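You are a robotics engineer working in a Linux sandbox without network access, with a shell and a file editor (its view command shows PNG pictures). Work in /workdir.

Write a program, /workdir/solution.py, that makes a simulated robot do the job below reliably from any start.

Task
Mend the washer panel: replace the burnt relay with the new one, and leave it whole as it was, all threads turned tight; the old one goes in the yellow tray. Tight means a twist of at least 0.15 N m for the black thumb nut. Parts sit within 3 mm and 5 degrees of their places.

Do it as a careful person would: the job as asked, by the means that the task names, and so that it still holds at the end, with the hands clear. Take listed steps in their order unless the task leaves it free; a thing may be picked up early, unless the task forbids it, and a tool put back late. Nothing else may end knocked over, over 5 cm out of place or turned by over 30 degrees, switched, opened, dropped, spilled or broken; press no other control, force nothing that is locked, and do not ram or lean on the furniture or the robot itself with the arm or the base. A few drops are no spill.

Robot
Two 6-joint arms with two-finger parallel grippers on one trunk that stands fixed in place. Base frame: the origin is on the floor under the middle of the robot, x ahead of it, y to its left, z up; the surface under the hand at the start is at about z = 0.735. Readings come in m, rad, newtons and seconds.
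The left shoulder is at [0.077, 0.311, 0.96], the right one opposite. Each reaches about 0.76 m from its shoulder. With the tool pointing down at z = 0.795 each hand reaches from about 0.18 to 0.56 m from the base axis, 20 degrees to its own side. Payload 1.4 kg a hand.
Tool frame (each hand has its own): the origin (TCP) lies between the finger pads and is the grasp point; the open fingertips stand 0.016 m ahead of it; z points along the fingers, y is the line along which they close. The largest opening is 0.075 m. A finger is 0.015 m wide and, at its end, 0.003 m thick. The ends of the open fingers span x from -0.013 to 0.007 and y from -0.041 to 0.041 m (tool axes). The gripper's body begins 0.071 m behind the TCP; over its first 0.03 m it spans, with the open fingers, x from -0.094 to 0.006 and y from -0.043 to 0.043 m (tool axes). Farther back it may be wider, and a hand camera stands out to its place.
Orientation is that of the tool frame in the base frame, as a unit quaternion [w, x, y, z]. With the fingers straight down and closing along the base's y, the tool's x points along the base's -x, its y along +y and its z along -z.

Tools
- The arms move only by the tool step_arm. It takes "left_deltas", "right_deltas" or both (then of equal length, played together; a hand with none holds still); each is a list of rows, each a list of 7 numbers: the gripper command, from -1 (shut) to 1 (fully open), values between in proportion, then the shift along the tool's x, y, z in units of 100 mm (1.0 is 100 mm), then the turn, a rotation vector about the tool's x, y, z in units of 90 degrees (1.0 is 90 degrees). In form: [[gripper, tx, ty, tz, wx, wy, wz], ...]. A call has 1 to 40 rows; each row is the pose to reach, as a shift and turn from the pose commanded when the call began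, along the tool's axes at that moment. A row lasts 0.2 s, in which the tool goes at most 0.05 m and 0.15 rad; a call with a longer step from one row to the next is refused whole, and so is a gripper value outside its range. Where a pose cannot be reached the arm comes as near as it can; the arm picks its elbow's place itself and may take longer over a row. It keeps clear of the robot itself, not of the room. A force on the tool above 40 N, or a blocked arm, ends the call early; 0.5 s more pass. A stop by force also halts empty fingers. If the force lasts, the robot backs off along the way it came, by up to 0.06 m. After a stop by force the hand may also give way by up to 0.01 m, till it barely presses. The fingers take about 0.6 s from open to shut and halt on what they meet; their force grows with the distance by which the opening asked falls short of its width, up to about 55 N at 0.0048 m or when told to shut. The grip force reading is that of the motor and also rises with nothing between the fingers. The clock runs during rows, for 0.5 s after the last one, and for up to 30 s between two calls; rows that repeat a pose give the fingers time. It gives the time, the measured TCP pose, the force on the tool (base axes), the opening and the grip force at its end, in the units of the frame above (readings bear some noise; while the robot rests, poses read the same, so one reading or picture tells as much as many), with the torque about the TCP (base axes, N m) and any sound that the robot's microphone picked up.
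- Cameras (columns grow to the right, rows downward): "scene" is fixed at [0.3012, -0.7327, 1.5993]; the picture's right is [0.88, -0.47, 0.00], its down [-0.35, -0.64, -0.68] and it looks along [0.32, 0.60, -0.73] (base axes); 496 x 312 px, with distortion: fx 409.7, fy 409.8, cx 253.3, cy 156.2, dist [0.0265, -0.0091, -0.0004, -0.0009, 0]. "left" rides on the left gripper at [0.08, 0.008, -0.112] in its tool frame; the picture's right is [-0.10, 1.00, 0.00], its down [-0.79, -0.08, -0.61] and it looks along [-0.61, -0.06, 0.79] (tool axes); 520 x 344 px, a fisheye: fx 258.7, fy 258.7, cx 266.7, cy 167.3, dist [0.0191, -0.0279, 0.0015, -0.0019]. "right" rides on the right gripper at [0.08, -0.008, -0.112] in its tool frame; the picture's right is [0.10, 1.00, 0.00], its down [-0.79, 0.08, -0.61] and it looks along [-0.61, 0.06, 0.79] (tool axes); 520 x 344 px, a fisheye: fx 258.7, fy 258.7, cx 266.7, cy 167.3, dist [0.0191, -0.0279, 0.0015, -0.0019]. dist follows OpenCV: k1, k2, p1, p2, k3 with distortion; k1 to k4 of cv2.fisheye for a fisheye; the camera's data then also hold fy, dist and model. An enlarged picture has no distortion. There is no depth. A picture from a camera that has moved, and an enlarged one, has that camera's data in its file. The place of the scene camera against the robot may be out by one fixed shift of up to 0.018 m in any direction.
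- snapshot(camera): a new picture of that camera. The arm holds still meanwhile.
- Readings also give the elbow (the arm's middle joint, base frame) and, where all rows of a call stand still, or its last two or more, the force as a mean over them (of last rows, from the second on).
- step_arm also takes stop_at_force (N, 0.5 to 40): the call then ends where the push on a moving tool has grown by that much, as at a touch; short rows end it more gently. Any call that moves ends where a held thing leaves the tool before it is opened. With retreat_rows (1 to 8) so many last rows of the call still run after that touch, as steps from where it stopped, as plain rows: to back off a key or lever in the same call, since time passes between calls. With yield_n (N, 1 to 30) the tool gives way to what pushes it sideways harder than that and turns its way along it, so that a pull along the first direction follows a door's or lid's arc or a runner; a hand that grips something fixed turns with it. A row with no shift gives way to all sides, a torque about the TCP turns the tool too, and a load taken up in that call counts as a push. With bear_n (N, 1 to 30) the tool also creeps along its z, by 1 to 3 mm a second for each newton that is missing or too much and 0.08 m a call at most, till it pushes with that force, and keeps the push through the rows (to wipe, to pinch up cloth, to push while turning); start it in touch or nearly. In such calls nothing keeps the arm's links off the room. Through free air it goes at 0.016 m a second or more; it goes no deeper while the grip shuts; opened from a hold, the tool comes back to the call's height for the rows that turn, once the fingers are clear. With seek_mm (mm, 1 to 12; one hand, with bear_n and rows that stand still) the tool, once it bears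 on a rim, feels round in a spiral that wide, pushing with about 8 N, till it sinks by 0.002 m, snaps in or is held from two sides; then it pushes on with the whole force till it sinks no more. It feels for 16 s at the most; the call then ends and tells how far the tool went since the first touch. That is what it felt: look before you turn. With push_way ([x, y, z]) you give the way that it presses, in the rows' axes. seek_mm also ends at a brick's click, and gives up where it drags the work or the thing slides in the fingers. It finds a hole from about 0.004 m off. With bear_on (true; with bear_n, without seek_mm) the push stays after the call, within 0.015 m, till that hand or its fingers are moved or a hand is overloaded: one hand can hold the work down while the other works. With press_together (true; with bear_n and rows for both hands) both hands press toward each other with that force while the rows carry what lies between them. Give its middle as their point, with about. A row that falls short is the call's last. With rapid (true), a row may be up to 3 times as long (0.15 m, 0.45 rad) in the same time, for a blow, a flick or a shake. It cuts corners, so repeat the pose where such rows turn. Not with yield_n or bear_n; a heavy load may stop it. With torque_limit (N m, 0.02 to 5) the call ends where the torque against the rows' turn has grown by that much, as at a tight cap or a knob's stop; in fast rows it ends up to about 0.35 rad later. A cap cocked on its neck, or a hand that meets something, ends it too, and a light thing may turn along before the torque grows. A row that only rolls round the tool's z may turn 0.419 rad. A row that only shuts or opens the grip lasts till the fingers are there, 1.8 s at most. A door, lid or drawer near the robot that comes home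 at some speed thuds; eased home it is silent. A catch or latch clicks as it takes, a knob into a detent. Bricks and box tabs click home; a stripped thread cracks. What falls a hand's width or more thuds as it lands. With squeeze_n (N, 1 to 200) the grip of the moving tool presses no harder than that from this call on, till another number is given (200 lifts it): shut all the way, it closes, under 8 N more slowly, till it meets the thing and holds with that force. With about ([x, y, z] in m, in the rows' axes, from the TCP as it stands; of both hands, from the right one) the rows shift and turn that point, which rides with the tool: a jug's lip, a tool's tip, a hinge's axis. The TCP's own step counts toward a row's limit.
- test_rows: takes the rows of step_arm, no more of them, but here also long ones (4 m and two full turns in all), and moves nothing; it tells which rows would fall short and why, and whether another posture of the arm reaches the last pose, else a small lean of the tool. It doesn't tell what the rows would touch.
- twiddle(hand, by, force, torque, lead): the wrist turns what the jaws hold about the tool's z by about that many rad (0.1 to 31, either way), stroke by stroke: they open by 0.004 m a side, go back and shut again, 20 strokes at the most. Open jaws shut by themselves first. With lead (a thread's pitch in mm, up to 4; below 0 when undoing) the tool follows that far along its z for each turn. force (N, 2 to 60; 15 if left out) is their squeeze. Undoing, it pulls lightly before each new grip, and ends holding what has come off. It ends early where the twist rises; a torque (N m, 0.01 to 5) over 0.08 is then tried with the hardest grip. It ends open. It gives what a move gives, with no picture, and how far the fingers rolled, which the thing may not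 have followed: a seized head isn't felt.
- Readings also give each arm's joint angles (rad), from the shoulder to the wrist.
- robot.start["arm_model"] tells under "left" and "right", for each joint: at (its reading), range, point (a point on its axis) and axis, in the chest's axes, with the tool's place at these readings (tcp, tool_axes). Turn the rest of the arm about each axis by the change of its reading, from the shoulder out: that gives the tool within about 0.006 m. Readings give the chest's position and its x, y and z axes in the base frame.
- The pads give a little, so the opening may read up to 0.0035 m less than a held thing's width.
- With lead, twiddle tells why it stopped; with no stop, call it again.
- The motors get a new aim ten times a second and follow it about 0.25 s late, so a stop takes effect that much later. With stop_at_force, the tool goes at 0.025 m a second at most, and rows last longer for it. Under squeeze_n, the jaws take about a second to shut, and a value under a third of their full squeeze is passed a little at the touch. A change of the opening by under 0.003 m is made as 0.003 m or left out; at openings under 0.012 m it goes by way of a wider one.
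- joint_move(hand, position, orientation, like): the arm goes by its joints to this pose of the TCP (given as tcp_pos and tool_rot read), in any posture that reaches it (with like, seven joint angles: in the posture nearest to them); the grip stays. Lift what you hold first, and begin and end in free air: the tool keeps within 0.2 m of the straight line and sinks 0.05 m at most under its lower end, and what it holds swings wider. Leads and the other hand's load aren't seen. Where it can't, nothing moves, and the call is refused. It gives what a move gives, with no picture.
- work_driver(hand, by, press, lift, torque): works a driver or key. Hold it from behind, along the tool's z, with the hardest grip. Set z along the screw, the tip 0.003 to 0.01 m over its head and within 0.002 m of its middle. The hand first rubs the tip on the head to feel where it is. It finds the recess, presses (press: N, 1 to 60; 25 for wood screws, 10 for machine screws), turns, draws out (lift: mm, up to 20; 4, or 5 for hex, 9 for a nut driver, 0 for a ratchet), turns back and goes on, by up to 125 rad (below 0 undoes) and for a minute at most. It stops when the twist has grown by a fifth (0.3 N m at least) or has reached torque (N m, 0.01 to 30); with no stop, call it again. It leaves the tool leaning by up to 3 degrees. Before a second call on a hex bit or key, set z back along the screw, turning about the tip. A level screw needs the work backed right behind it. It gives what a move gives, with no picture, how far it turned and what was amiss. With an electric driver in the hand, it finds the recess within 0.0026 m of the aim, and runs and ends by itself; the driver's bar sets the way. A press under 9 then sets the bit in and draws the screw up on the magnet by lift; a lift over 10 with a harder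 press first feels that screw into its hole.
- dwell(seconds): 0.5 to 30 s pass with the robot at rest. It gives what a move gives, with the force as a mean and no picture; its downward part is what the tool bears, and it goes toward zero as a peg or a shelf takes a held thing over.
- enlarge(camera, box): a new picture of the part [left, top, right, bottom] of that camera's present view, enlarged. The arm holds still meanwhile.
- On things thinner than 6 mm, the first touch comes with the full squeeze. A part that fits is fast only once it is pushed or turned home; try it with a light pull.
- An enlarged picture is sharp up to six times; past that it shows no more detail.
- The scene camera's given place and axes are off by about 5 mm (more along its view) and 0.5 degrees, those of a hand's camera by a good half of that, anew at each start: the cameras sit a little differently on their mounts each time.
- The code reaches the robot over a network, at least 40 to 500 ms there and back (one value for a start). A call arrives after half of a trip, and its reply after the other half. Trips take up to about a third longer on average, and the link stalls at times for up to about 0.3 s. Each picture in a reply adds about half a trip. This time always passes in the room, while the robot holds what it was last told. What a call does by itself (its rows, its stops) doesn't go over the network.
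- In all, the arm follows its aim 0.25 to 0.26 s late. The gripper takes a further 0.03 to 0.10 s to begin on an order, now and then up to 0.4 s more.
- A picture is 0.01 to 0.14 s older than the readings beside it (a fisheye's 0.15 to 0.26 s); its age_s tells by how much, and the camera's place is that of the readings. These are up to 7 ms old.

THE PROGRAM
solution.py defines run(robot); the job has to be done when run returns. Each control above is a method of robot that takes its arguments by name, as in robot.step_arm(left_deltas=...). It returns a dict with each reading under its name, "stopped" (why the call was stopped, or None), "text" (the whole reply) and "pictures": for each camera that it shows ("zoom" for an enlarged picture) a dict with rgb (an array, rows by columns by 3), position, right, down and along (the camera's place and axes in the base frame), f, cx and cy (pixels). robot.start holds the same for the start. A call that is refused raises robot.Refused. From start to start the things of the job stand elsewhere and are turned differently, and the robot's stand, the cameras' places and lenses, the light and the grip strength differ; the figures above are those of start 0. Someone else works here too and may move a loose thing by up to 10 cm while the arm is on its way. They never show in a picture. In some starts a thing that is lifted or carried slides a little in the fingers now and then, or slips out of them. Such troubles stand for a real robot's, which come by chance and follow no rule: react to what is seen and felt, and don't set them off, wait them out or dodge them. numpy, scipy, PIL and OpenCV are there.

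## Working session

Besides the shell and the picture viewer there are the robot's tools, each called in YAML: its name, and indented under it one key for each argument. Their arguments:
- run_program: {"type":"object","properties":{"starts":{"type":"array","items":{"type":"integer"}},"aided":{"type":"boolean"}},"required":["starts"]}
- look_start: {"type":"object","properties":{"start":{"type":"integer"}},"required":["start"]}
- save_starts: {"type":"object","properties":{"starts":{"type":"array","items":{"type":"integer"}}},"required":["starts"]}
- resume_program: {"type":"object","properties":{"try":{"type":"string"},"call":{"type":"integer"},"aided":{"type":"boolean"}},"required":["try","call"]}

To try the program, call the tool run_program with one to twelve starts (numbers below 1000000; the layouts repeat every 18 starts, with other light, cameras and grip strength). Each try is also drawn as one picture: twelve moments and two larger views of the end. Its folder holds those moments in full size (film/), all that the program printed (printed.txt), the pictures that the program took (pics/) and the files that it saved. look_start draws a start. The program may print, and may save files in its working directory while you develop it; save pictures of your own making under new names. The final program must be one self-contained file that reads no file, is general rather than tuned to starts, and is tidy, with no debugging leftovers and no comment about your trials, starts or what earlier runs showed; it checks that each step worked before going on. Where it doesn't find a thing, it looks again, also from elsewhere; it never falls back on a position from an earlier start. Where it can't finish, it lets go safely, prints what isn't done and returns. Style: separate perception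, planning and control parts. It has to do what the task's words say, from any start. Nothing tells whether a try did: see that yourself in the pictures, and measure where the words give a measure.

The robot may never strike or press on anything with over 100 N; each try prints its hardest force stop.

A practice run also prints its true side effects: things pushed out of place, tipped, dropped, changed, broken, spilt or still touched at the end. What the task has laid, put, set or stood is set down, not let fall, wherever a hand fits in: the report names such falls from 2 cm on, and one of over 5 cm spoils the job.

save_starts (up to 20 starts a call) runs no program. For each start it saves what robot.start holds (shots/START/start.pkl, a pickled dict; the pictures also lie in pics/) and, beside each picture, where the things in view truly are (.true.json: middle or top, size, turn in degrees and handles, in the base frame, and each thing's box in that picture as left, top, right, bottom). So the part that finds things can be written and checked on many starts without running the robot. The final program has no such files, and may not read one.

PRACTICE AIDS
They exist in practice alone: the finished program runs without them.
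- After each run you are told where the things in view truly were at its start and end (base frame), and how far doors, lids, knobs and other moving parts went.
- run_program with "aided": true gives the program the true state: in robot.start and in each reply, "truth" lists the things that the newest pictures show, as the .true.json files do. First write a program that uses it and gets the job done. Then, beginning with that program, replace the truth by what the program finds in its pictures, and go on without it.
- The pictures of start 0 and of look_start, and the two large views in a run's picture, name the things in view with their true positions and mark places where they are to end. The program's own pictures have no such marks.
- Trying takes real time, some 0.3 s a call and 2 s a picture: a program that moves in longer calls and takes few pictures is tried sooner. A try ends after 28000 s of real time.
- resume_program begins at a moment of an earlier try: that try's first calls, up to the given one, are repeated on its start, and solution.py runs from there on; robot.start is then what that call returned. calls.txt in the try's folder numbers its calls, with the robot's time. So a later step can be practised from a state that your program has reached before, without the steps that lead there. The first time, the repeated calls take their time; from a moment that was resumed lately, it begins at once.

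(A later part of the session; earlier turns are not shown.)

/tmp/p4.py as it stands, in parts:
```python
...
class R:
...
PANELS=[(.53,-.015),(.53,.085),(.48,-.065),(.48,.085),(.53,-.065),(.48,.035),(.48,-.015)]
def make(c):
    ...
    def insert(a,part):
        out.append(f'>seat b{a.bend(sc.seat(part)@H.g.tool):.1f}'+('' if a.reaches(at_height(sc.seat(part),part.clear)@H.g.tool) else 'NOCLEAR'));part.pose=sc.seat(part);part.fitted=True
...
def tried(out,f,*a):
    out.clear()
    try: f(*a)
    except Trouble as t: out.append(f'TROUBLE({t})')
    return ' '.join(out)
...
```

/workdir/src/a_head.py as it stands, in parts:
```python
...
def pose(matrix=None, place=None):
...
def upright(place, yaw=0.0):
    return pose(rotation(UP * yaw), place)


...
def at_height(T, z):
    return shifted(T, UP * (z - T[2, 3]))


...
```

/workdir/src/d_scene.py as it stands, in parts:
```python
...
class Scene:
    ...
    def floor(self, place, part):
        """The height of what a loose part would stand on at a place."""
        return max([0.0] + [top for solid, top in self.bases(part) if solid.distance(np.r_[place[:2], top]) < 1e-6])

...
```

```bash
cd /workdir; cat /tmp/p4.py; cat dev/job.py; cat src/b_shapes.py
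```

```text
import sys;sys.path.insert(0,'/workdir/dev')
from core import *
import json
class R:
    def __init__(s,st): s.start=st;s.Refused=Exception
PANELS=[(.53,-.015),(.53,.085),(.48,-.065),(.48,.085),(.53,-.065),(.48,.035),(.48,-.015)]
def make(c):
    st=pickle.load(open('shots/0/start.pkl','rb'));job=Job(R(st));sc=job.scene;H=job.hands;out=[]
    for a in (job.left,job.right): a.calibration.base=inverse(upright([*c,0.735]))
    sc.tray.pose=upright([0,-.255,.009]);sc.new_relay.pose=upright([-.03,.28,.009])
    def take(arms,part,goals,yaws=None,holds=None,leans=LEANS):
        for a in arms:
            g=plan_grip(a,part,goals(),yaws(a) if yaws else None,BOARD+sc.solids([part]),leans)
            if g:
                T=part.pose@g.tool;q=a.solve(T)
                if part.fast:
                    try: plan_helper(a.partner,holds,a,q,g.opening)
                    except Trouble: out.append('NOHELPER')
                    part.fast=False
                up=shifted(T,UP*(part.size[2]-part.hold+0.028))
                H.g=g;out.append(f'{a.side[0]}{np.arccos(-T[2,2])/DEG:.0f}b{q[2]:.1f}'+('' if a.reaches(up) else 'NOUP'));return a
    def set_down(a,part,goals):
        ob=BOARD+sc.solids([part])
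        for G in goals:
            t=G@H.g.tool
            if a.reaches(t) and a.reaches(shifted(t,HEAD_ROOM)) and hand_clear(t,ob):
                out.append(f'>({G[0,3]*1000:.0f},{G[1,3]*1000:.0f})b{a.bend(t):.1f}')
                part.pose=upright(G[:3,3]*[1,1,tilt_of(G)<.1],yaw_of(G))
                if tilt_of(G)>.1:
                    left=part.tip-tilt_of(G);part.lay(min(part.rests[:3] if 'nut' in part.name else part.rests[:2],key=lambda r:abs(np.arccos(r[2,2])-left)))
                return
        raise Trouble('NO DOWN')
    def insert(a,part):
        out.append(f'>seat b{a.bend(sc.seat(part)@H.g.tool):.1f}'+('' if a.reaches(at_height(sc.seat(part),part.clear)@H.g.tool) else 'NOCLEAR'));part.pose=sc.seat(part);part.fitted=True
    H.take=take;H.set_down=set_down;H.insert=insert;H.find=lambda *a:None;H.lift_out=lambda a,p:setattr(p,'fitted',False)
    return job,out
def tried(out,f,*a):
    out.clear()
    try: f(*a)
    except Trouble as t: out.append(f'TROUBLE({t})')
    return ' '.join(out)
def scrap(job):
    r=job.scene.old_relay
    goals=lambda:[upright(carry(job.scene.tray.pose,UP*3*MM),yaw_of(r.pose)+t*DEG) for t in(0,20,-20,45,-45)]
    a=job.fetch([job.right,job.left],r,goals);job.hands.set_down(a,r,goals())
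def moves(job,out,p,f):
    sc=job.scene;T0=p.pose;bad=[];n=0
    for ang,d in itertools.product(range(0,360,45),(0.06,0.1)):
        T=upright(T0[:3,3]*[1,1,0]+d*level(ang*DEG),yaw_of(T0)+(ang%90-20)*DEG*0.3)
        T=at_height(T,sc.floor(T[:3,3],p));pts=carry(T,p.solids[0].frame())
        if safe_height(pts.min(0),pts.max(0),0.008,BOARD+sc.solids([p]))>T[2,3]+.001: continue
        p.pose,p.fitted=T,False;s=tried(out,f);n+=1
        look=any(lookout(a,T[:3,3]*[1,1,0]+UP*.01,.15) is not None for a in(job.left,job.right))
        if 'TROUBLE' in s or 'NO' in s or not look: bad.append(f'{ang}/{d}: {s} {look}')
    p.pose,p.fitted=T0,False
    return f'moves {n-len(bad)}/{n}',bad
if __name__=='__main__':
  for c in PANELS[int(sys.argv[1])::2]:
    job,out=make(c);sc=job.scene;print('==',c,flush=True)
    for a in(job.left,job.right):
        place=carry(a.calibration.foot(),a.chain.points[0]*[0,1.1,0]+[0.3,0,0])
        if not a.reaches(aimed([place[0],place[1],0.17],0,10*DEG)): print('REST unreachable',a.side)
        if not a.reaches(aimed([-0.075,0.175*a.outward,0.11],-0.35*a.outward,15*DEG)): print('WATCH unreachable',a.side)
    print('  retrace looks',[lookout(job.arms_for(p)[0],sc.seat(p)[:3,3],0.06) is not None for p in sc.parts[1:-1]],[plan_stroke(job.arms_for(n)[0],sc.seat(n)[:3,3]+UP*.007)[1]/DEG for n in(sc.left_nut,sc.right_nut)])
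    for p in(sc.knob,sc.right_nut,sc.left_nut,sc.fascia,sc.hood,sc.old_relay): print('  off',p.name,tried(out,job.remove,p),flush=True)
    print('  scrap',*moves(job,out,sc.old_relay,lambda:scrap(job)),tried(out,scrap,job),flush=True)
    for p in(sc.new_relay,sc.hood,sc.fascia,sc.left_nut,sc.right_nut,sc.knob): print('  on',p.name,*moves(job,out,p,lambda:job.bring(p)),tried(out,job.bring,p),flush=True)
from core import *
import core,traceback
def _off(r,a,k,pre):
    if not pre: print('     offset',a[1].name,None if r[0] is None else mm(r[0]),f's={LASTM[0].share:.2f}',true_pose(a[1].name,a[1].pose[:3,3]))
core._wrap(Scene,'offset',_off)
def _say(name):
    def post(r,a,k,pre):
        if not pre:
            p=[x for x in a if isinstance(x,Part)];arm=[x for x in a if isinstance(x,Arm)]
            print(f' [{SPY[0].n}] {name}',p[0].name if p else '',r[0] if isinstance(r[0],(bool,np.bool_)) else '',*(['o',arm[0].opening] if arm else []),*(['F',arm[0].force] if name=='press' else []),*([mm(p[0].where()[:3,3]),true_pose(p[0].name,p[0].where()[:3,3])] if p and p[0].pose is not None else []),flush=True)
    core._wrap(Hands,name,post)
for n in('close','pull','lift_out','let_go','lower','push_home','tighten','press','spin'): _say(n)
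def succeeds(self,action,*arguments):
    try: action(*arguments)
    except (Trouble,self.robot.Refused) as t:
        print(f'!!! [{SPY[0].n}] Trouble: {t} in',[f.name for f in traceback.extract_tb(t.__traceback__) if f.name!='g'][1:],flush=True)
        TROUBLES.append(t);dump(self.hands,f't{len(TROUBLES)}');save(SPY[0])
        if len(TROUBLES)>=LIMIT[0]: raise SystemExit
        return False
    return True
TROUBLES=[];LIMIT=[7]
Job.succeeds=succeeds
def drive(robot,ck=None,first=0,last=99,pre=None):
    job=Job.__new__(Job);real=sys.stdout;sys.stdout=open('dev.txt','w');end='CRASH';i=-1
    if ck: H=load(robot,ck)
    else:
        spy=Spy(robot);H=Hands(spy);attach(robot,H,0)
    job.robot=robot;job.hands=H;job.scene,job.left,job.right=H.scene,H.left,H.right
    try:
        if pre: pre(job)
        for i,(name,*step) in list(enumerate(job.steps()))[first:last+1]:
            print('######',i,name,flush=True)
            if not job.attempt(*step): end='FAILED';break
            dump(H,str(i+1))
        else: end='DONE'
    except SystemExit: end='GAVE UP'
    finally:
        save(SPY[0]);print(end);sys.stdout.close();sys.stdout=real;print(end,'step',i,[str(t) for t in TROUBLES])
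# ======================================================================================
# Shapes of the kit and the gripper (mm)
# ======================================================================================

class Solid:
    """A convex lump of one colour. The edges of a dull one are not matched; a shiny one's may have any colour."""

    def __init__(self, corners, colour, dull=False, shiny=False):
        self.points = np.array(corners, float) * MM
        self.colour = np.array(colour, float)
        self.dull, self.shiny = dull, shiny
        hull = ConvexHull(self.points)
        planes, face = np.unique(np.round(hull.equations, 7) + 0.0, axis=0, return_inverse=True)
        self.normals, self.offsets = planes[:, :3], planes[:, 3]
        self.edges = np.array([
            [*np.delete(triangle, k), face[i], face[j]]
            for i, triangle in enumerate(hull.simplices)
            for k, j in enumerate(hull.neighbors[i])
            if i < j and self.normals[face[i]] @ self.normals[face[j]] < 0.9999])
        self.crease = (self.normals[self.edges[:, 2]] * self.normals[self.edges[:, 3]]).sum(1) < 0.8

    def moved(self, T):
        other = copy.copy(self)
        other.points = carry(T, self.points)
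        other.normals = self.normals @ T[:3, :3].T
        other.offsets = self.offsets - other.normals @ T[:3, 3]
        return other

    def distance(self, points):
        """A lower bound of each point's distance; below zero inside."""
        return (points @ self.normals.T + self.offsets).max(-1)

    def frame(self):
        """Points along the edges."""
        a, b = self.points[self.edges[:, 0]], self.points[self.edges[:, 1]]
        return np.vstack([a + (b - a) * s for s in np.linspace(0, 1, 9)])


def placed(solids, T):
    return [solid.moved(T) for solid in solids]


def resting(solids, turn):
    """The pose in which solids, so turned, touch the ground with the first one's middle over the origin."""
    middle = turn @ solids[0].points.mean(0)
    return pose(turn, [-middle[0], -middle[1], -min((solid.points @ turn[2]).min() for solid in solids)])


def box(xs, ys, zs, colour, **more):
    return Solid([(x, y, z) for x in xs for y in ys for z in zs], colour, **more)


def drum(x, y, rings, colour, sides=32, **more):
    angles = np.arange(sides) * 2 * np.pi / sides
    return Solid([(x + r * np.cos(a), y + r * np.sin(a), z) for r, z in rings for a in angles], colour, **more)


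def tray_wall(half_length, outside, side):
    """Corners of a wall with rounded ends: along it, across it and up."""
    return np.array([(end * (half_length - inset - a), side * (outside - inset - b), z) for end in (-1, 1)
                     for z, inset in ((0, 0.7), (21, 0)) for a, b in ((4.6, 0), (1.4, 1.4), (3.1, 2.6))])


MAT = (125, 132, 150)
BLACK = (35, 35, 38)
BROWN = (150, 108, 72)
STEEL = (190, 193, 198)
YELLOW = (225, 190, 40)
BUTTONS = (40, 25, 10, -5, -20, -35)
STUD_Y, SHAFT_Y, SOCKET_Y = 122, -66, 82

BOARD = [box((-80, 80), (-335, 335), (0, 8), (130, 95, 60), dull=True),
         box((-79, 79), (-334, 334), (8, 9), (140, 175, 215)),
         box((-25, 25), (200, 260), (9, 15), (235, 175, 200)),
         box((-76, -60), (175, 285), (9, 9.2), (225, 225, 220)),
         *[box((-20, 20), (136 * s, 150 * s), (9, 17), BROWN) for s in (-1, 1)],
         *[box((30 * r, 42 * r), (90 * s, 130 * s), (9, 17), BROWN) for r in (-1, 1) for s in (-1, 1)]]
HOUSING = [box((-22.6, 22.6), (-115.1, 115.1), (15.4, 17), (15, 135, 75)),
           box((-28.8, 28.8), (-135, 135), (9, 11), BLACK),
           *[box((26.3 * s, 28.8 * s), (-135, 135), (9, 21), BLACK) for s in (-1, 1)],
           *[box((-28.8, 28.8), (132.5 * s, 135 * s), (9, 21), BLACK) for s in (-1, 1)],
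           box((-20.55, 20.55), (-113, 113), (17, 17.1), (200, 198, 192)),
           box((-10.9, 10.9), (SOCKET_Y - 13.4, SOCKET_Y + 13.4), (17, 24.4), (190, 182, 132)),
           box((-2, 17.8), (-21.5, 5.4), (17, 38.7), (52, 50, 50)),
           *[box((-19.5, -10.5), (y - 4.5, y + 4.5), (17, 21.9), BLACK) for y in BUTTONS],
           *[drum(-15, y, [(2.05, 20), (2.05, 39.5)], BLACK, sides=8) for y in BUTTONS],
           *[drum(0, y, [(6.3, 11), (6.3, 40)], BLACK, sides=16) for y in (STUD_Y, -STUD_Y)],
           *[drum(0, y, [(3, 40), (3, 56), (2, 57)], (140, 142, 146), sides=16) for y in (STUD_Y, -STUD_Y, SHAFT_Y)],
           *[drum(x, y, [(3.5, 17), (3.5, top)], BLACK, sides=8, dull=True)
             for x, y, top in ((9, 34, 28), (9, 19, 31), (12, -88, 29))],
           box((-7, 7), (SHAFT_Y - 7, SHAFT_Y + 7), (17, 24), STEEL, dull=True),
           drum(0, SHAFT_Y, [(4.5, 24), (4.5, 40)], STEEL, sides=8, dull=True),
           box((7, 20), (-109, -101), (17, 26), (130, 35, 40), dull=True),
           box((-16, -1), (-109, -101), (17, 26), (30, 70, 170), dull=True)]
FASCIA = [box((-29, 29), (-135, 135), (0, 24), (235, 237, 238)),
          box((-4, 20), (-25, 9), (24, 24.2), (45, 42, 45)),
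          *[drum(-15, y, [(4.5, 24), (4.5, 24.5)], (125, 155, 200)) for y in BUTTONS[:-1]],
          drum(-15, BUTTONS[-1], [(4.5, 24), (4.5, 24.5)], (205, 55, 50))]
HOOD = [box((-13.9, 13.9), (-16.45, 16.45), (0, 23), (240, 165, 35))]
RELAY_PINS = [box((3.1 * r, 4.7 * r), (6.4 * s, 8 * s), (0, 2.2), STEEL, dull=True) for r in (-1, 1) for s in (-1, 1)]
NEW_RELAY = [box((-7.8, 7.8), (-10.3, 10.3), (2.2, 17), (95, 56, 56)), *RELAY_PINS]
OLD_RELAY = [box((-7.8, 7.8), (-10.3, 10.3), (2.2, 17), (48, 38, 40)), *RELAY_PINS]
RELAY_PRINT = [[(-5, 1.7), (-3, 1.7), (-4, 1.7), (-4, 5), (-4.9, 4.3)],           # the strokes of "12 V" over "10 A"
               [(-2.2, 4.3), (-1.3, 5), (-0.4, 4.2), (-2.3, 1.7), (-0.2, 1.7)], [(2, 5), (3.5, 1.6), (5, 5)],
               [(-4.9, -5.1), (-2.9, -5.1), (-3.9, -5.1), (-3.9, -1.8), (-4.8, -2.4)],
               [(np.cos(a) - 1.3, 1.7 * np.sin(a) - 3.4) for a in np.linspace(0, 2 * np.pi, 13)],
               [(1.9, -5.2), (3.4, -1.8), (4.9, -5.2)], [(2.4, -4), (4.4, -4)]]
NUT = [drum(0, 0, [(12.4, 5), (12.4, 13), (10.5, 14)], BLACK), drum(0, 0, [(8, 0), (8, 5)], BLACK)]
KNOB = [drum(0, 0, [(16, 0), (16, 16.5), (14.5, 18)], (135, 136, 141), shiny=True)]
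TRAY = [box((-38, 38), (-48, 48), (0, 3), YELLOW, dull=True),
        *[Solid(tray_wall(40.3, 50.5, s), YELLOW) for s in (-1, 1)],
        *[Solid(tray_wall(50.5, 40.3, s)[:, [1, 0, 2]], YELLOW) for s in (-1, 1)]]

STANDING = np.eye(4)
BOX_RESTS = [(90, 0), (90, 90), (180, 0)]        # degrees by which a part is tipped, and rolled before, when it lies
KNOB_RESTS = [(90, 0), (180, 0)]
NUT_RESTS = [(48.6, 0), *KNOB_RESTS]
BORE = np.array([3 * level(angle) for angle in np.arange(16) * np.pi / 8]) * MM           # the edges of openings
HOOD_MOUTH = np.array([(x * s, y * s, 0) for s in (-1, 1) for k in (-0.6, -0.2, 0.2, 0.6)
                       for x, y in ((11.4, 14 * k), (11.4 * k, 14))]) * MM

FULL_OPENING = 0.075
FINGER_TIP = [(6.1, 0, 15.7), (6.1, 2, 15.7), (6.5, 0, 14.7), (6.5, 2.7, 14.7), (-5.5, 0, 16), (-5.5, 2, 16),
              (6, 0.3, -9), (4.7, 7.9, -9), (-29.7, 0.8, -9), (-29.7, 5, -9)]
FINGER_ROOT = [(6, 0.3, -9), (4.7, 7.9, -9), (-29.7, 0.8, -9), (-29.7, 5, -9),
               (6, 3, -52), (6, 30, -52), (-72, 3, -52), (-72, 20, -52)]
FINGERS = {side: [Solid([(x, side * y, z) for x, y, z in corners], BLACK, dull=dull)
                  for corners, dull in ((FINGER_TIP, False), (FINGER_ROOT, True))] for side in (-1, 1)}
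PALM = box((-94, 10), (-75, 75), (-110, -50), BLACK, dull=True)
WRIST = box((-76, 0), (-36, 36), (-260, -110), BLACK, dull=True)
FINGER_BALLS = [(0, 2, 2, 7), (-12, 3, -4, 7), (-2, 4, -14, 9), (-22, 4, -14, 8), (-4, 7, -32, 12), (-26, 6, -32, 12),
                (-46, 6, -34, 11), (-8, 11, -56, 16), (-36, 11, -56, 16), (-64, 10, -56, 16), (-90, 8, -58, 13)]
BODY_BALLS = [*[(x, y, -78, 16) for x in (-6, -44, -84) for y in (-30, 30)], (-88, 0, -96, 16),
              (-44, 0, -100, 31), (-44, 0, -132, 32), (80, 0, -115, 24), (45, 0, -120, 10), (10, 0, -120, 10)]
JUTTING_BALLS = np.array([(80, 0, -115, 24), (-88, 36, -78, 12), (-88, -36, -78, 12)]) * MM      # lowest in a steep lean


def gripper(opening):
    """The gripper's solids in the tool's frame."""
    return [PALM, WRIST] + [solid.moved(pose(None, [0, side * opening / 2, 0]))
                            for side, solids in FINGERS.items() for solid in solids]
```

```bash
cd /workdir; cat src/d_scene.py; ls runs/044_start216 runs/044_start216/*.pkl
```

```text
# ======================================================================================
# Perception: what is where
# ======================================================================================

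FLAT = [0.002, 0.002, 0.0005, 0.002, 0.002, 0.05]        # how far a matched pose may stray: of a part on a level face,
ASKEW = [0.006, 0.006, 0.008, 0.15, 0.15, 0.05]          # and of one that has fallen across something


class Part:
    """A loose thing. Its pose is in the board's frame, or in the tool's while a hand holds it.

    It looks the same after a turn by period, and the fingertips take it at the height hold.
    Home is its seat in the housing. Let down there from the height clear, it first meets the
    seat at the height mouth, and it has gone in once it is lower than depth. Lengths are given in mm.
    It is fitted while it is in its seat, and fast while a push fit holds it there.
    Once it has fallen, it may lie in any of its rests, which its marks tell apart.
    """

    def __init__(self, name, shape, period, hold=0, squeeze=0, home=None, clear=0, mouth=0, depth=0, rests=(), marks=None):
        self.name, self.shape, self.symmetry, self.squeeze, self.marks = name, shape, period, squeeze, marks
        self.handle, self.clear, self.mouth, self.depth = UP * hold * MM, clear * MM, mouth * MM, depth * MM
        self.rests = [STANDING] + [resting(shape, rotation([0, tip * DEG, 0]) @ rotation(UP * roll * DEG))
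                                   for tip, roll in rests]
        self.pose = self.home = None if home is None else upright(np.array(home) * MM)
        self.fitted, self.fast, self.fallen = home is not None, False, False
        self.hand = None
        self.lay(STANDING)

    def lay(self, rest):
        """Take the part to rest on a certain face. Its pose is then that of its shape so turned."""
        self.rest, self.solids, self.tip = rest, placed(self.shape, rest), np.arccos(np.clip(rest[2, 2], -1, 1))
        self.hold = min(carry(rest, self.handle)[2], self.handle[2])
        self.size = np.ptp(np.vstack([solid.points for solid in self.solids]), axis=0)
        self.period = self.symmetry or 2 * np.pi * (np.sin(self.tip) > 0.1)

    @property
    def standing(self):
        return np.allclose(self.rest, STANDING)

    def where(self):
        return self.hand.tool @ self.pose if self.hand else self.pose


class View:
    """Pictures from one pose of a hand camera."""

    def __init__(self, arm, pictures):
        self.arm, self.pictures = arm, pictures

    @property
    def board(self):
        """The board's frame in the camera's."""
        return self.arm.mount @ inverse(self.arm.tool)

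    @property
    def up(self):
        return self.board[:3, 2]


class Scene:
    def __init__(self, arms):
        self.arms = arms
        self.housing = Part('housing', HOUSING, 2 * np.pi, home=(0, 0, 0))
        self.fascia = Part('fascia', FASCIA, 2 * np.pi, 8, 35, (0, 0, 21), 66, 36, 22.5)
        self.knob = Part('knob', KNOB, 0, 7, 50, (0, SHAFT_Y, 45), 69, 57, 48.5, KNOB_RESTS,
                         functools.partial(opening_marks, BORE, 18 * MM, False))
        self.left_nut, self.right_nut = (Part(name, NUT, 0, 7, 30, (0, y, 45), 69, 57, 54, NUT_RESTS,
                                              functools.partial(opening_marks, BORE, 14 * MM, True))
                                         for name, y in (('left nut', STUD_Y), ('right nut', -STUD_Y)))
        self.hood = Part('hood', HOOD, np.pi, 11, 18, (0, SOCKET_Y, 17), 45, 24.5, 18.5, BOX_RESTS,
                         functools.partial(opening_marks, HOOD_MOUTH, 23 * MM, False))
        self.old_relay = Part('burnt relay', OLD_RELAY, np.pi, 10, 50, (0, SOCKET_Y, 19), 36, 24, 21.3, BOX_RESTS)
        self.new_relay = Part('new relay', NEW_RELAY, np.pi, 10, 50, (0, SOCKET_Y, 19), 36, 24, 21.3, BOX_RESTS, relay_marks)
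        self.new_relay.pose, self.new_relay.fitted = None, False
        self.knob.fast = self.old_relay.fast = True
        self.tray = Part('tray', TRAY, np.pi)
        self.parts = [self.housing, self.fascia, self.knob, self.left_nut, self.right_nut, self.hood,
                      self.old_relay, self.new_relay, self.tray]

    def seat(self, part):
        return self.housing.pose @ part.home

    def solids(self, without=()):
        """The solids of the parts whose poses are known."""
        return [solid for part in self.parts if part not in without and part.pose is not None
                for solid in placed(part.solids, part.where())]

    def backdrop(self, view, without=(), board=BOARD):
        """The hands, the board and all parts but some, in the camera's frame."""
        hands = [solid for arm in self.arms for solid in placed(gripper(arm.opening), arm.tool)]
        return placed(hands + board + self.solids(without), view.board)

    def bases(self, part):
        """The broad solids that a loose part may stand on, each with the height of its top."""
        solids = BOARD + [base.solids[0].moved(base.where()) for base in (self.housing, self.fascia, self.tray)
                          if base is not part and base.pose is not None]
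        return [(solid, solid.points[:, 2].max()) for solid in solids]

    def floor(self, place, part):
        """The height of what a loose part would stand on at a place."""
        return max([0.0] + [top for solid, top in self.bases(part) if solid.distance(np.r_[place[:2], top]) < 1e-6])

    def lose(self, part):
        """A part has fallen; the search for it will begin below where it was."""
        part.fitted, part.fallen = False, True
        part.pose = upright([*part.pose[:2, 3], self.floor(part.pose[:3, 3], part)], yaw_of(part.pose))

    # ---- where the hand is

    def look(self, arm, aim, halves):
        """Take pictures about a place and learn from them where the hand is."""
        arm.settle()
        aim = carry(arm.mount @ inverse(arm.tool), aim)
        view = View(arm, [arm.picture(aim, half) for half in halves])
        view.placed = self.place_hand(view)
        return view

    def panel(self):
        """The housing has some play in its nest, and the fascia on its pins."""
        return [self.housing] + [self.fascia] * self.fascia.fitted

    def match_board(self, view, guess, place, turn, reaches, step=7.0):
        """Match the board and the panel on it, from a guess that may be off by so much."""
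        panel = self.panel()
        return fit_shape(view.pictures, BOARD, guess, self.backdrop(view, panel, []), view.up, [place] * 3 + [turn] * 3,
                         reaches, view.arm.tool, step, [placed(part.solids, part.home) for part in panel])

    def place_hand(self, view):
        place, turn = view.arm.calibration.doubt()
        best = self.match_board(view, view.board, 3 * place, 3 * turn, (10, 6, 4, 3))
        if best.share < 0.7:
            marks = BOARD + [solid for part in self.panel() for solid in placed(part.solids, part.home)]
            tilt, roll = np.arange(-9, 9.1, 0.75) * DEG, np.arange(-8, 8.1, 2) * DEG
            other = self.best_of(view, sweep(view.pictures[0], marks, [view.board], self.backdrop(view, self.panel(), []),
                                             view.up, pose(None, [0, 0.03, -0.06]), [0, 0, 0, tilt, tilt, roll], keep=4))
            if other.share > max(0.6, best.share + 0.1) and other.count > 150:
                best = other
                view.arm.calibration.loosen()
        return self.adopt(view, best)

    def best_of(self, view, guesses):
        """The best match of the board from rough guesses."""
        wide, matches = View(view.arm, view.pictures[:1]), []
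        for guess in guesses:
            rough = self.match_board(wide, guess, 0.02, 0.1, (16, 12, 8, 6), 10)
            matches.append(self.match_board(view, rough.pose, 0.01, 0.05, (7, 4, 3)))
        return max(matches, key=lambda match: match.share * np.sqrt(match.count))

    def adopt(self, view, match):
        """Correct the poses of the hand and the panel by a match of the board, if it is a good one."""
        if match.share < 0.55 or match.count < 100:
            return False
        arm, before = view.arm, self.housing.pose
        seen, spread = inverse(match.pose) @ arm.mount, match.spread[:6, :6]
        axes = np.kron(np.eye(2), seen[:3, :3])
        arm.calibration.learn(seen, axes @ spread @ axes.T)
        slides = match.slides + match.spread[6:, :6] @ np.linalg.solve(spread, axes.T @ gap(seen, arm.tool))
        for part, slide in zip(self.panel(), slid(slides)):
            part.pose = slide @ part.home
        for part in self.parts:
            if part.fitted and part not in self.panel():
                part.pose = self.housing.pose @ inverse(before) @ part.pose
        return True

    def find_board(self, arm, aim):
        """Find the panel with nothing but a rough idea of where the board lies."""
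        arm.settle()
        view = View(arm, [arm.picture(carry(arm.mount @ inverse(arm.tool), aim), 165)])
        spots = self.candidates(self.fascia, view, np.zeros(3), 0.3, np.arange(-12, 12.1, 3) * DEG, 3, 0.021, self.parts)
        for spot in spots:
            trial, before = spot @ inverse(self.fascia.pose), arm.calibration.base
            arm.calibration.base = inverse(trial) @ before
            match = self.best_of(view, [view.board @ pose(None, [0, y * MM, 0]) for y in (0, -10, 10, -20, 20, -35, 35)])
            if match.share > 0.65 and match.count > 200:
                return self.adopt(view, match)
            arm.calibration.base = before
        return False

    @staticmethod
    def mount_camera(arm):
        """Find the fingers in the picture, to know just where the camera sits on the hand."""
        picture = arm.picture(arm.mount[:3, 3], 85)
        solids, shifts = gripper(arm.opening), np.arange(-9, 9.1, 1) * MM
        guess = sweep(picture, solids, [arm.mount], [], UP, pose(), [shifts, shifts, shifts[::2], 0, 0, 0], step=5)[0]
        match = fit_shape([picture], solids, guess, [], UP, [0.005] * 3 + [0.002, 0.0005, 0.004], step=3)
        if match.share > 0.6:
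            arm.mount = match.pose
        return match.share > 0.6

    # ---- where a part is

    def measure(self, part, view, T, freedom, reaches=(10, 6, 4, 3)):
        """Match a part near the pose T; the result is in the board's frame."""
        board = view.board
        match = fit_shape(view.pictures[::-1], part.solids, board @ T, self.backdrop(view, [part]), view.up,
                          freedom, reaches, step=4.0)
        match.pose = inverse(board) @ match.pose
        return match

    def refit(self, part, view, freedom):
        """Correct the pose of a held part, which may have slid in the fingers."""
        match = self.measure(part, view, part.where(), freedom)
        if match.share < 0.75:
            board, slides = view.board, np.arange(-9, 9.1, 1.5) * MM
            guess = sweep(view.pictures[-1], part.solids, [board @ part.where()], self.backdrop(view, [part]), view.up,
                          board @ part.hand.tool, [slides, 0, slides, 0, np.arange(-20, 21, 2.5) * DEG, 0], blur=4)[0]
            other = self.measure(part, view, inverse(board) @ guess, freedom)
            match = other if other.share > match.share + 0.15 else match
        if match.share > 0.5 and match.count > 15:
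            part.pose = inverse(part.hand.tool) @ match.pose

    def offset(self, part, view):
        """How far a part on the panel is from its seat, as a nudge; None if it is not seen there."""
        seat, matches = self.seat(part), []
        for rise in (0, 3 * MM, 6 * MM):
            matches.append(self.measure(part, view, shifted(seat, UP * rise),
                                        [0.6 * MM, 0.6 * MM, 3 * MM, 0.03, 0.03, 0.02 if part.period else 1e-5]))
        best = max(matches, key=lambda match: match.share)
        return gap(best.pose, seat) if best.share > 0.5 and best.count > 15 else None

    def candidates(self, part, view, centre, radius, yaws, keep, floor, without):
        """Poses at which a patch of the part's colour and outline shows that nothing else accounts for."""
        picture, others = view.pictures[0], self.backdrop(view, without)
        cell, body = max(1.2 * MM, part.size[1] / 100), part.solids[0]
        marks = np.arange(-radius, radius, cell)
        grid = np.stack(np.meshgrid(centre[0] + marks, centre[1] + marks, [floor + part.size[2]], indexing='ij'), -1)[:, :, 0]
        points = carry(view.board, grid)
        pixels = picture.pixels(points)
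        shown = ((pixels > 0) & (pixels < picture.size - 1)).all(2) & (points[..., 2] > 0.03)
        seen = picture.colours(pixels) * white_balance(picture, others, view.up)
        if body.shiny:
            score = circles(seen, 0.47 * part.size[1] / cell) * shown
            turn = np.full(score.shape, yaws[0])
        else:
            _, which, normal = cast(others, picture.rays(pixels.reshape(-1, 2)))
            usual = likeness(seen, shade(others, which, normal, view.up).reshape(seen.shape))
            alike = shown * likeness(seen, body.colour)
            score, turn = blobs(np.float32(alike / (alike + cv2.dilate(usual, np.ones((3, 3))) + 0.2)),
                                body.points[:, :2] / cell, yaws)
        return [upright(grid[at] - UP * part.size[2], turn[at]) for at in peaks(score, keep)]

    def spot(self, part, view, centre, radius):
        """Find a loose part within a radius of a place."""
        floor, gains = self.floor(centre, part), white_balance(view.pictures[0], self.backdrop(view), view.up)
        yaws = (0 if part.pose is None else yaw_of(part.pose)) + np.arange(-90, 90, 5) * DEG * (part.period > 0)
        mark, best = 0.65, None
        for T in self.candidates(part, view, centre, radius + part.size[1], np.unique(yaws), 4, floor, [part]):
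            aim = carry(view.board @ T, UP * part.size[2] / 2)
            half = int(view.arm.camera_data['f'] * (part.size[1] * 0.7 + 0.012) / np.linalg.norm(aim))
            close = View(view.arm, [view.arm.picture(aim, max(half, 35))] if half < 130 else view.pictures[:1])
            worth, rest, T = self.read_rest(part, close, T)
            if worth > mark and self.colour_fits(part, close, T, rest, gains) and self.has_room(part, T @ rest):
                mark, best = worth, (rest, T if part.fallen else upright(T[:3, 3], yaw_of(T)))
            if mark > 0.78:
                break
        if best is not None:
            part.lay(best[0])
            part.pose = best[1]
        return best is not None

    def has_room(self, part, T):
        """Whether a part's shape at T keeps out of all else."""
        points = carry(T, part.shape[0].frame())
        return all(np.mean(solid.distance(points) < -4 * MM) < 0.05 for solid in self.solids([part]))

    def footings(self, part, view, T):
        """The poses in which a part shows about where it would at T, on whatever lies there."""
        sight = T[:3, 3] + UP * part.size[2] - inverse(view.board)[:3, 3]
        heights = {0.0} | {top for _, top in self.bases(part)}
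        poses = [shifted(T, sight * (height - T[2, 3]) / sight[2]) for height in heights]
        return [P for P in poses if any(abs(self.floor(P[:3, 3] + 0.01 * level(k * np.pi / 2), part) - P[2, 3]) < 1e-6
                                        for k in range(4))] or [T]

    def credit(self, part, match):
        """The share of a match. It counts for less if little shows, or if the part hovers, is sunk in or leans."""
        hovers = abs(match.pose[2, 3] - self.floor(match.pose[:3, 3], part)) > 3 * MM
        return match.share * min(1, match.count / 65) - 0.15 * (hovers or match.pose[2, 2] < np.cos(2 * DEG))

    def stand(self, part, view, T):
        """The best match of a loose part that shows about where it would at T."""
        picture, board, others = view.pictures[0], view.board, self.backdrop(view, [part])
        distance = np.linalg.norm(carry(board @ T, UP * part.size[2]))
        blur, small = max(2.5, MM * picture.f / distance), part.size[1] < FULL_OPENING
        across, along = (np.arange(-count, count + 1) * 1.5 * MM for count in ((9, 9) if small else (16, 45)))
        turns = np.arange(-part.period / 2, part.period / 2, 15 * DEG) if part.period and small else [0]
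        matches = []
        for start in board @ self.footings(part, view, T):
            guesses = sweep(picture, part.solids, [start @ upright([0, 0, 0], turn) for turn in turns], others, view.up,
                            start, [across, along, 0, 0, 0, np.array([0, -5, 5]) * DEG if part.period else 0],
                            keep=3, step=2 * blur, blur=blur)
            freedom = [0.004, 0.004, 0.0005, 0.002, 0.002, 0.1 if part.period else 1e-5]
            matches += [self.measure(part, view, inverse(board) @ guess, freedom, (14, 9, 6, 5)) for guess in guesses]
        return max(matches, key=lambda match: self.credit(part, match))

    def colour_fits(self, part, view, T, rest, gains):
        """Whether what shows of a part at T has its colour, in the light or in the shade."""
        picture, body = view.pictures[0], part.shape[0].moved(rest)
        top = body.frame() * [1, 1, 0]
        points = carry(view.board @ T, np.vstack([top * s + UP * body.points[:, 2].max() for s in (0.4, 0.6, 0.8)]))
        pixels = picture.pixels(points)
        shown = cast(self.backdrop(view, [part]), picture.rays(pixels))[0] > points[:, 2]
        if body.shiny or not shown.any():
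            return body.shiny
        seen = picture.colours(pixels[None])[0][shown] * gains
        return np.median(np.maximum(likeness(seen, body.colour), likeness(seen, 0.7 * body.colour))) > 0.1

    @staticmethod
    def same_way_round(part, T):
        """Of a part's two look-alike poses, the one nearer to its last."""
        flip = part.period > 0 and part.pose is not None and abs(yaw_of(inverse(part.pose) @ T)) > np.pi / 2
        return T @ upright([0, 0, 0], np.pi * flip)

    def guesses(self, part, view, T):
        """The poses that a part which shows about T may have in its present rest."""
        guess = self.same_way_round(part, self.stand(part, view, T).pose)
        if part is self.new_relay and part.standing:
            legible, printed = read_print(view.pictures[0], view.board @ guess, np.arange(0, 360, 6) * DEG, 70)
            if legible > 0.65:
                return self.footings(part, view, inverse(view.board) @ printed)
        turns = np.arange(4) * np.pi / 2 if part.period and part.size[1] < FULL_OPENING else [0]
        return [guess @ upright([0, 0, 0], turn) for turn in turns]

    def read_rest(self, part, view, T):
        """Tell how a part lies by its outline and its marks: the worth of the best reading, its rest and its pose."""
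        others, before, found = self.backdrop(view, [part]), part.rest, []
        rests = sorted(part.rests, key=lambda rest: not np.allclose(rest, before))
        for rest in rests if part.fallen or part is self.new_relay else rests[:1]:
            part.lay(rest)
            for guess, freedom in itertools.product(self.guesses(part, view, T), [FLAT] + [ASKEW] * part.fallen):
                match = self.measure(part, view, guess, freedom[:5] + [freedom[5] if part.period else 1e-5], (8, 6, 5))
                marks = part.marks(view.pictures[0], view.board @ match.pose @ rest, others) if part.marks else 0
                worth = self.credit(part, match) + 0.8 * marks + 0.05 * (not found)
                found.append((worth * (match.share > 0.6 or marks > 0.3), rest, match.pose))
            worth, rest, best = max(found, key=lambda entry: entry[0])
            if worth > 1.1:
                break
        part.lay(before)
        return worth, rest, best
runs/044_start216/ck_1.pkl
runs/044_start216/ck_2.pkl
runs/044_start216/ck_3.pkl
runs/044_start216/ck_4.pkl
runs/044_start216/ck_5.pkl
runs/044_start216/ck_6.pkl
runs/044_start216/ck_7.pkl
runs/044_start216/ck_8.pkl
runs/044_start216/ck_9.pkl
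runs/044_start216/ck_t1.pkl
runs/044_start216/ck_t2.pkl
runs/044_start216/ck_t3.pkl
runs/044_start216/ck_t4.pkl
runs/044_start216/ck_t5.pkl
runs/044_start216/log.pkl

runs/044_start216:
calls.txt
ck_1.pkl
ck_2.pkl
ck_3.pkl
ck_4.pkl
ck_5.pkl
ck_6.pkl
ck_7.pkl
ck_8.pkl
ck_9.pkl
ck_t1.pkl
ck_t2.pkl
ck_t3.pkl
ck_t4.pkl
ck_t5.pkl
dev.txt
film
film.png
log.pkl
pics
printed.txt
solution.py
```

```bash
cd /workdir; cat > /tmp/p6.py <<'E'
import sys;sys.path.insert(0,'/tmp');sys.path.insert(0,'/workdir/dev')
from p4 import *
import time
for c in PANELS[int(sys.argv[1])::2]:
    job,out=make(c);sc=job.scene;print('==',c,flush=True)
    for p in(sc.knob,sc.right_nut,sc.left_nut,sc.fascia,sc.hood,sc.old_relay): tried(out,job.remove,p)
    tried(out,scrap,job)
    p=sc.new_relay
    for xy in((.011,.25),(-.03,.3),(.03,.32)):
      for yaw in range(-180,180,30):
        t=time.time()
        p.pose=upright([*xy,0],yaw*DEG);p.pose=at_height(p.pose,sc.floor(p.pose[:3,3],p));p.fitted=False
        print('  ',xy,yaw,tried(out,job.bring,p),f'{time.time()-t:.1f}s',flush=True)
E
(python3 /tmp/p6.py 0 > /tmp/o0.txt &) ; timeout 500 python3 /tmp/p6.py 1 > /tmp/o1.txt; sleep 20; head -40 /tmp/o0.txt; grep -c TROUBLE /tmp/o0.txt /tmp/o1.txt; grep -E "==|TROUBLE" /tmp/o0.txt /tmp/o1.txt | cut -c1-150; grep -n "def bring" -A22 /tmp/src_v1/i_job.py
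```

```text
== (0.53, -0.015)
   (0.011, 0.25) -180 l15b1.3 >(-265,140)b2.4 l15b2.4 >(-265,140)b2.4 l15b2.4 >(-265,140)b2.4 TROUBLE(the new relay is out of reach) 2.4s
   (0.011, 0.25) -150 l15b1.3 >(-265,140)b2.4 l15b2.4 >(-265,140)b2.4 l15b2.4 >(-265,140)b2.4 TROUBLE(the new relay is out of reach) 2.1s
   (0.011, 0.25) -120 l15b1.3 >(-125,300)b2.0 l15b2.1 >seat b0.9 0.4s
   (0.011, 0.25) -90 l15b1.1 >seat b0.9 0.0s
   (0.011, 0.25) -60 l15b1.2 >seat b0.9 0.0s
   (0.011, 0.25) -30 l15b1.3 >seat b0.9 0.0s
   (0.011, 0.25) 0 l15b1.3 >seat b0.9 0.0s
   (0.011, 0.25) 30 l15b1.3 >seat b0.9 0.0s
   (0.011, 0.25) 60 l15b1.2 >seat b0.9 0.0s
   (0.011, 0.25) 90 l15b1.3 >(-125,300)b2.0 l15b2.1 >seat b0.9 0.4s
   (0.011, 0.25) 120 l15b1.3 >(-125,300)b2.0 l15b2.1 >seat b0.9 0.4s
   (0.011, 0.25) 150 l15b1.3 >(-265,140)b2.4 l15b2.4 >(-265,140)b2.4 l15b2.4 >(-265,140)b2.4 TROUBLE(the new relay is out of reach) 1.8s
   (-0.03, 0.3) -180 l15b1.6 >(-265,140)b2.4 l15b2.4 >(-265,140)b2.4 l15b2.4 >(-265,140)b2.4 TROUBLE(the new relay is out of reach) 1.7s
   (-0.03, 0.3) -150 l15b1.6 >(-265,140)b2.4 l15b2.4 >(-265,140)b2.4 l15b2.4 >(-265,140)b2.4 TROUBLE(the new relay is out of reach) 1.8s
   (-0.03, 0.3) -120 l15b1.6 >(-125,300)b2.0 l15b2.1 >seat b0.9 0.4s
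   (-0.03, 0.3) -90 l15b1.5 >seat b0.9 0.0s
   (-0.03, 0.3) -60 l15b1.5 >seat b0.9 0.0s
   (-0.03, 0.3) -30 l15b1.6 >seat b0.9 0.0s
   (-0.03, 0.3) 0 l15b1.6 >seat b0.9 0.0s
   (-0.03, 0.3) 30 l15b1.6 >seat b0.9 0.0s
   (-0.03, 0.3) 60 l15b1.5 >seat b0.9 0.0s
   (-0.03, 0.3) 90 l15b1.6 >(-125,300)b2.0 l15b2.1 >seat b0.9 0.3s
   (-0.03, 0.3) 120 l15b1.6 >(-125,300)b2.0 l15b2.1 >seat b0.9 0.3s
   (-0.03, 0.3) 150 l15b1.6 >(-265,140)b2.4 l15b2.4 >(-265,140)b2.4 l15b2.4 >(-265,140)b2.4 TROUBLE(the new relay is out of reach) 1.7s
   (0.03, 0.32) -180 l15b1.2 >(-265,140)b2.4 l15b2.4 >(-265,140)b2.4 l15b2.4 >(-265,140)b2.4 TROUBLE(the new relay is out of reach) 1.7s
   (0.03, 0.32) -150 l15b1.2 >(-265,140)b2.4 l15b2.4 >(-265,140)b2.4 l15b2.4 >(-265,140)b2.4 TROUBLE(the new relay is out of reach) 1.8s
   (0.03, 0.32) -120 l15b1.2 >(-125,300)b2.0 l15b2.1 >seat b0.9 0.4s
   (0.03, 0.32) -90 l20b0.9 >seat b1.1 0.0s
   (0.03, 0.32) -60 l15b1.1 >seat b0.9 0.0s
   (0.03, 0.32) -30 l15b1.2 >seat b0.9 0.0s
   (0.03, 0.32) 0 l15b1.2 >seat b0.9 0.0s
   (0.03, 0.32) 30 l15b1.2 >seat b0.9 0.0s
   (0.03, 0.32) 60 l15b1.1 >seat b0.9 0.0s
   (0.03, 0.32) 90 l15b1.0 >seat b0.9 0.0s
   (0.03, 0.32) 120 l15b1.2 >(-125,300)b2.0 l15b2.1 >seat b0.9 0.4s
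   (0.03, 0.32) 150 l15b1.2 >(-265,140)b2.4 l15b2.4 >(-265,140)b2.4 l15b2.4 >(-265,140)b2.4 TROUBLE(the new relay is out of reach) 1.7s
== (0.48, -0.065)
   (0.011, 0.25) -180 l15b1.6 >(-205,180)b2.3 r20b1.6 >seat b1.1 0.6s
   (0.011, 0.25) -150 l15b1.5 >(-205,180)b2.3 r20b1.6 >seat b1.1 0.6s
/tmp/o0.txt:9
/tmp/o1.txt:0
/tmp/o0.txt:== (0.53, -0.015)
/tmp/o0.txt:   (0.011, 0.25) -180 l15b1.3 >(-265,140)b2.4 l15b2.4 >(-265,140)b2.4 l15b2.4 >(-265,140)b2.4 TROUBLE(the new relay is out of reach) 2.4s
/tmp/o0.txt:   (0.011, 0.25) -150 l15b1.3 >(-265,140)b2.4 l15b2.4 >(-265,140)b2.4 l15b2.4 >(-265,140)b2.4 TROUBLE(the new relay is out of reach) 2.1s
/tmp/o0.txt:   (0.011, 0.25) 150 l15b1.3 >(-265,140)b2.4 l15b2.4 >(-265,140)b2.4 l15b2.4 >(-265,140)b2.4 TROUBLE(the new relay is out of reach) 1.8s
/tmp/o0.txt:   (-0.03, 0.3) -180 l15b1.6 >(-265,140)b2.4 l15b2.4 >(-265,140)b2.4 l15b2.4 >(-265,140)b2.4 TROUBLE(the new relay is out of reach) 1.7s
/tmp/o0.txt:   (-0.03, 0.3) -150 l15b1.6 >(-265,140)b2.4 l15b2.4 >(-265,140)b2.4 l15b2.4 >(-265,140)b2.4 TROUBLE(the new relay is out of reach) 1.8s
/tmp/o0.txt:   (-0.03, 0.3) 150 l15b1.6 >(-265,140)b2.4 l15b2.4 >(-265,140)b2.4 l15b2.4 >(-265,140)b2.4 TROUBLE(the new relay is out of reach) 1.7s
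/tmp/o0.txt:   (0.03, 0.32) -180 l15b1.2 >(-265,140)b2.4 l15b2.4 >(-265,140)b2.4 l15b2.4 >(-265,140)b2.4 TROUBLE(the new relay is out of reach) 1.7s
/tmp/o0.txt:   (0.03, 0.32) -150 l15b1.2 >(-265,140)b2.4 l15b2.4 >(-265,140)b2.4 l15b2.4 >(-265,140)b2.4 TROUBLE(the new relay is out of reach) 1.8s
/tmp/o0.txt:   (0.03, 0.32) 150 l15b1.2 >(-265,140)b2.4 l15b2.4 >(-265,140)b2.4 l15b2.4 >(-265,140)b2.4 TROUBLE(the new relay is out of reach) 1.7s
/tmp/o0.txt:== (0.48, -0.065)
/tmp/o0.txt:== (0.53, -0.065)
/tmp/o0.txt:== (0.48, -0.015)
/tmp/o1.txt:== (0.53, 0.085)
/tmp/o1.txt:== (0.48, 0.085)
/tmp/o1.txt:== (0.48, 0.035)
140:    def bring(self, part):
141-        """Take a part from where it stands and let it down into its seat; the hand that holds it."""
142-        hands = self.hands
143-        self.stand_up(part)
144-        for _ in range(3):
145-            arm = hands.take(self.arms_for(part), part, lambda: [self.scene.seat(part)], self.yaws_for(part))
146-            if arm is not None:
147-                part.fitted = False
148-                hands.insert(arm, part)
149-                return arm
150-
151-            def spots():
152-                return self.parking(part, np.array([0, 25, -25, 50, -50]) * DEG)
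153-
154-            arm = hands.take(self.arms_for(part), part, spots)
155-            if arm is None:
156-                break
157-            hands.set_down(arm, part, spots())
158-        raise Trouble(f'the {part.name} is out of reach')
159-
160-    def fit(self, part):
161-        """Put a part in its place on the panel, and see that it sits there."""
162-        hands, scene = self.hands, self.scene
```

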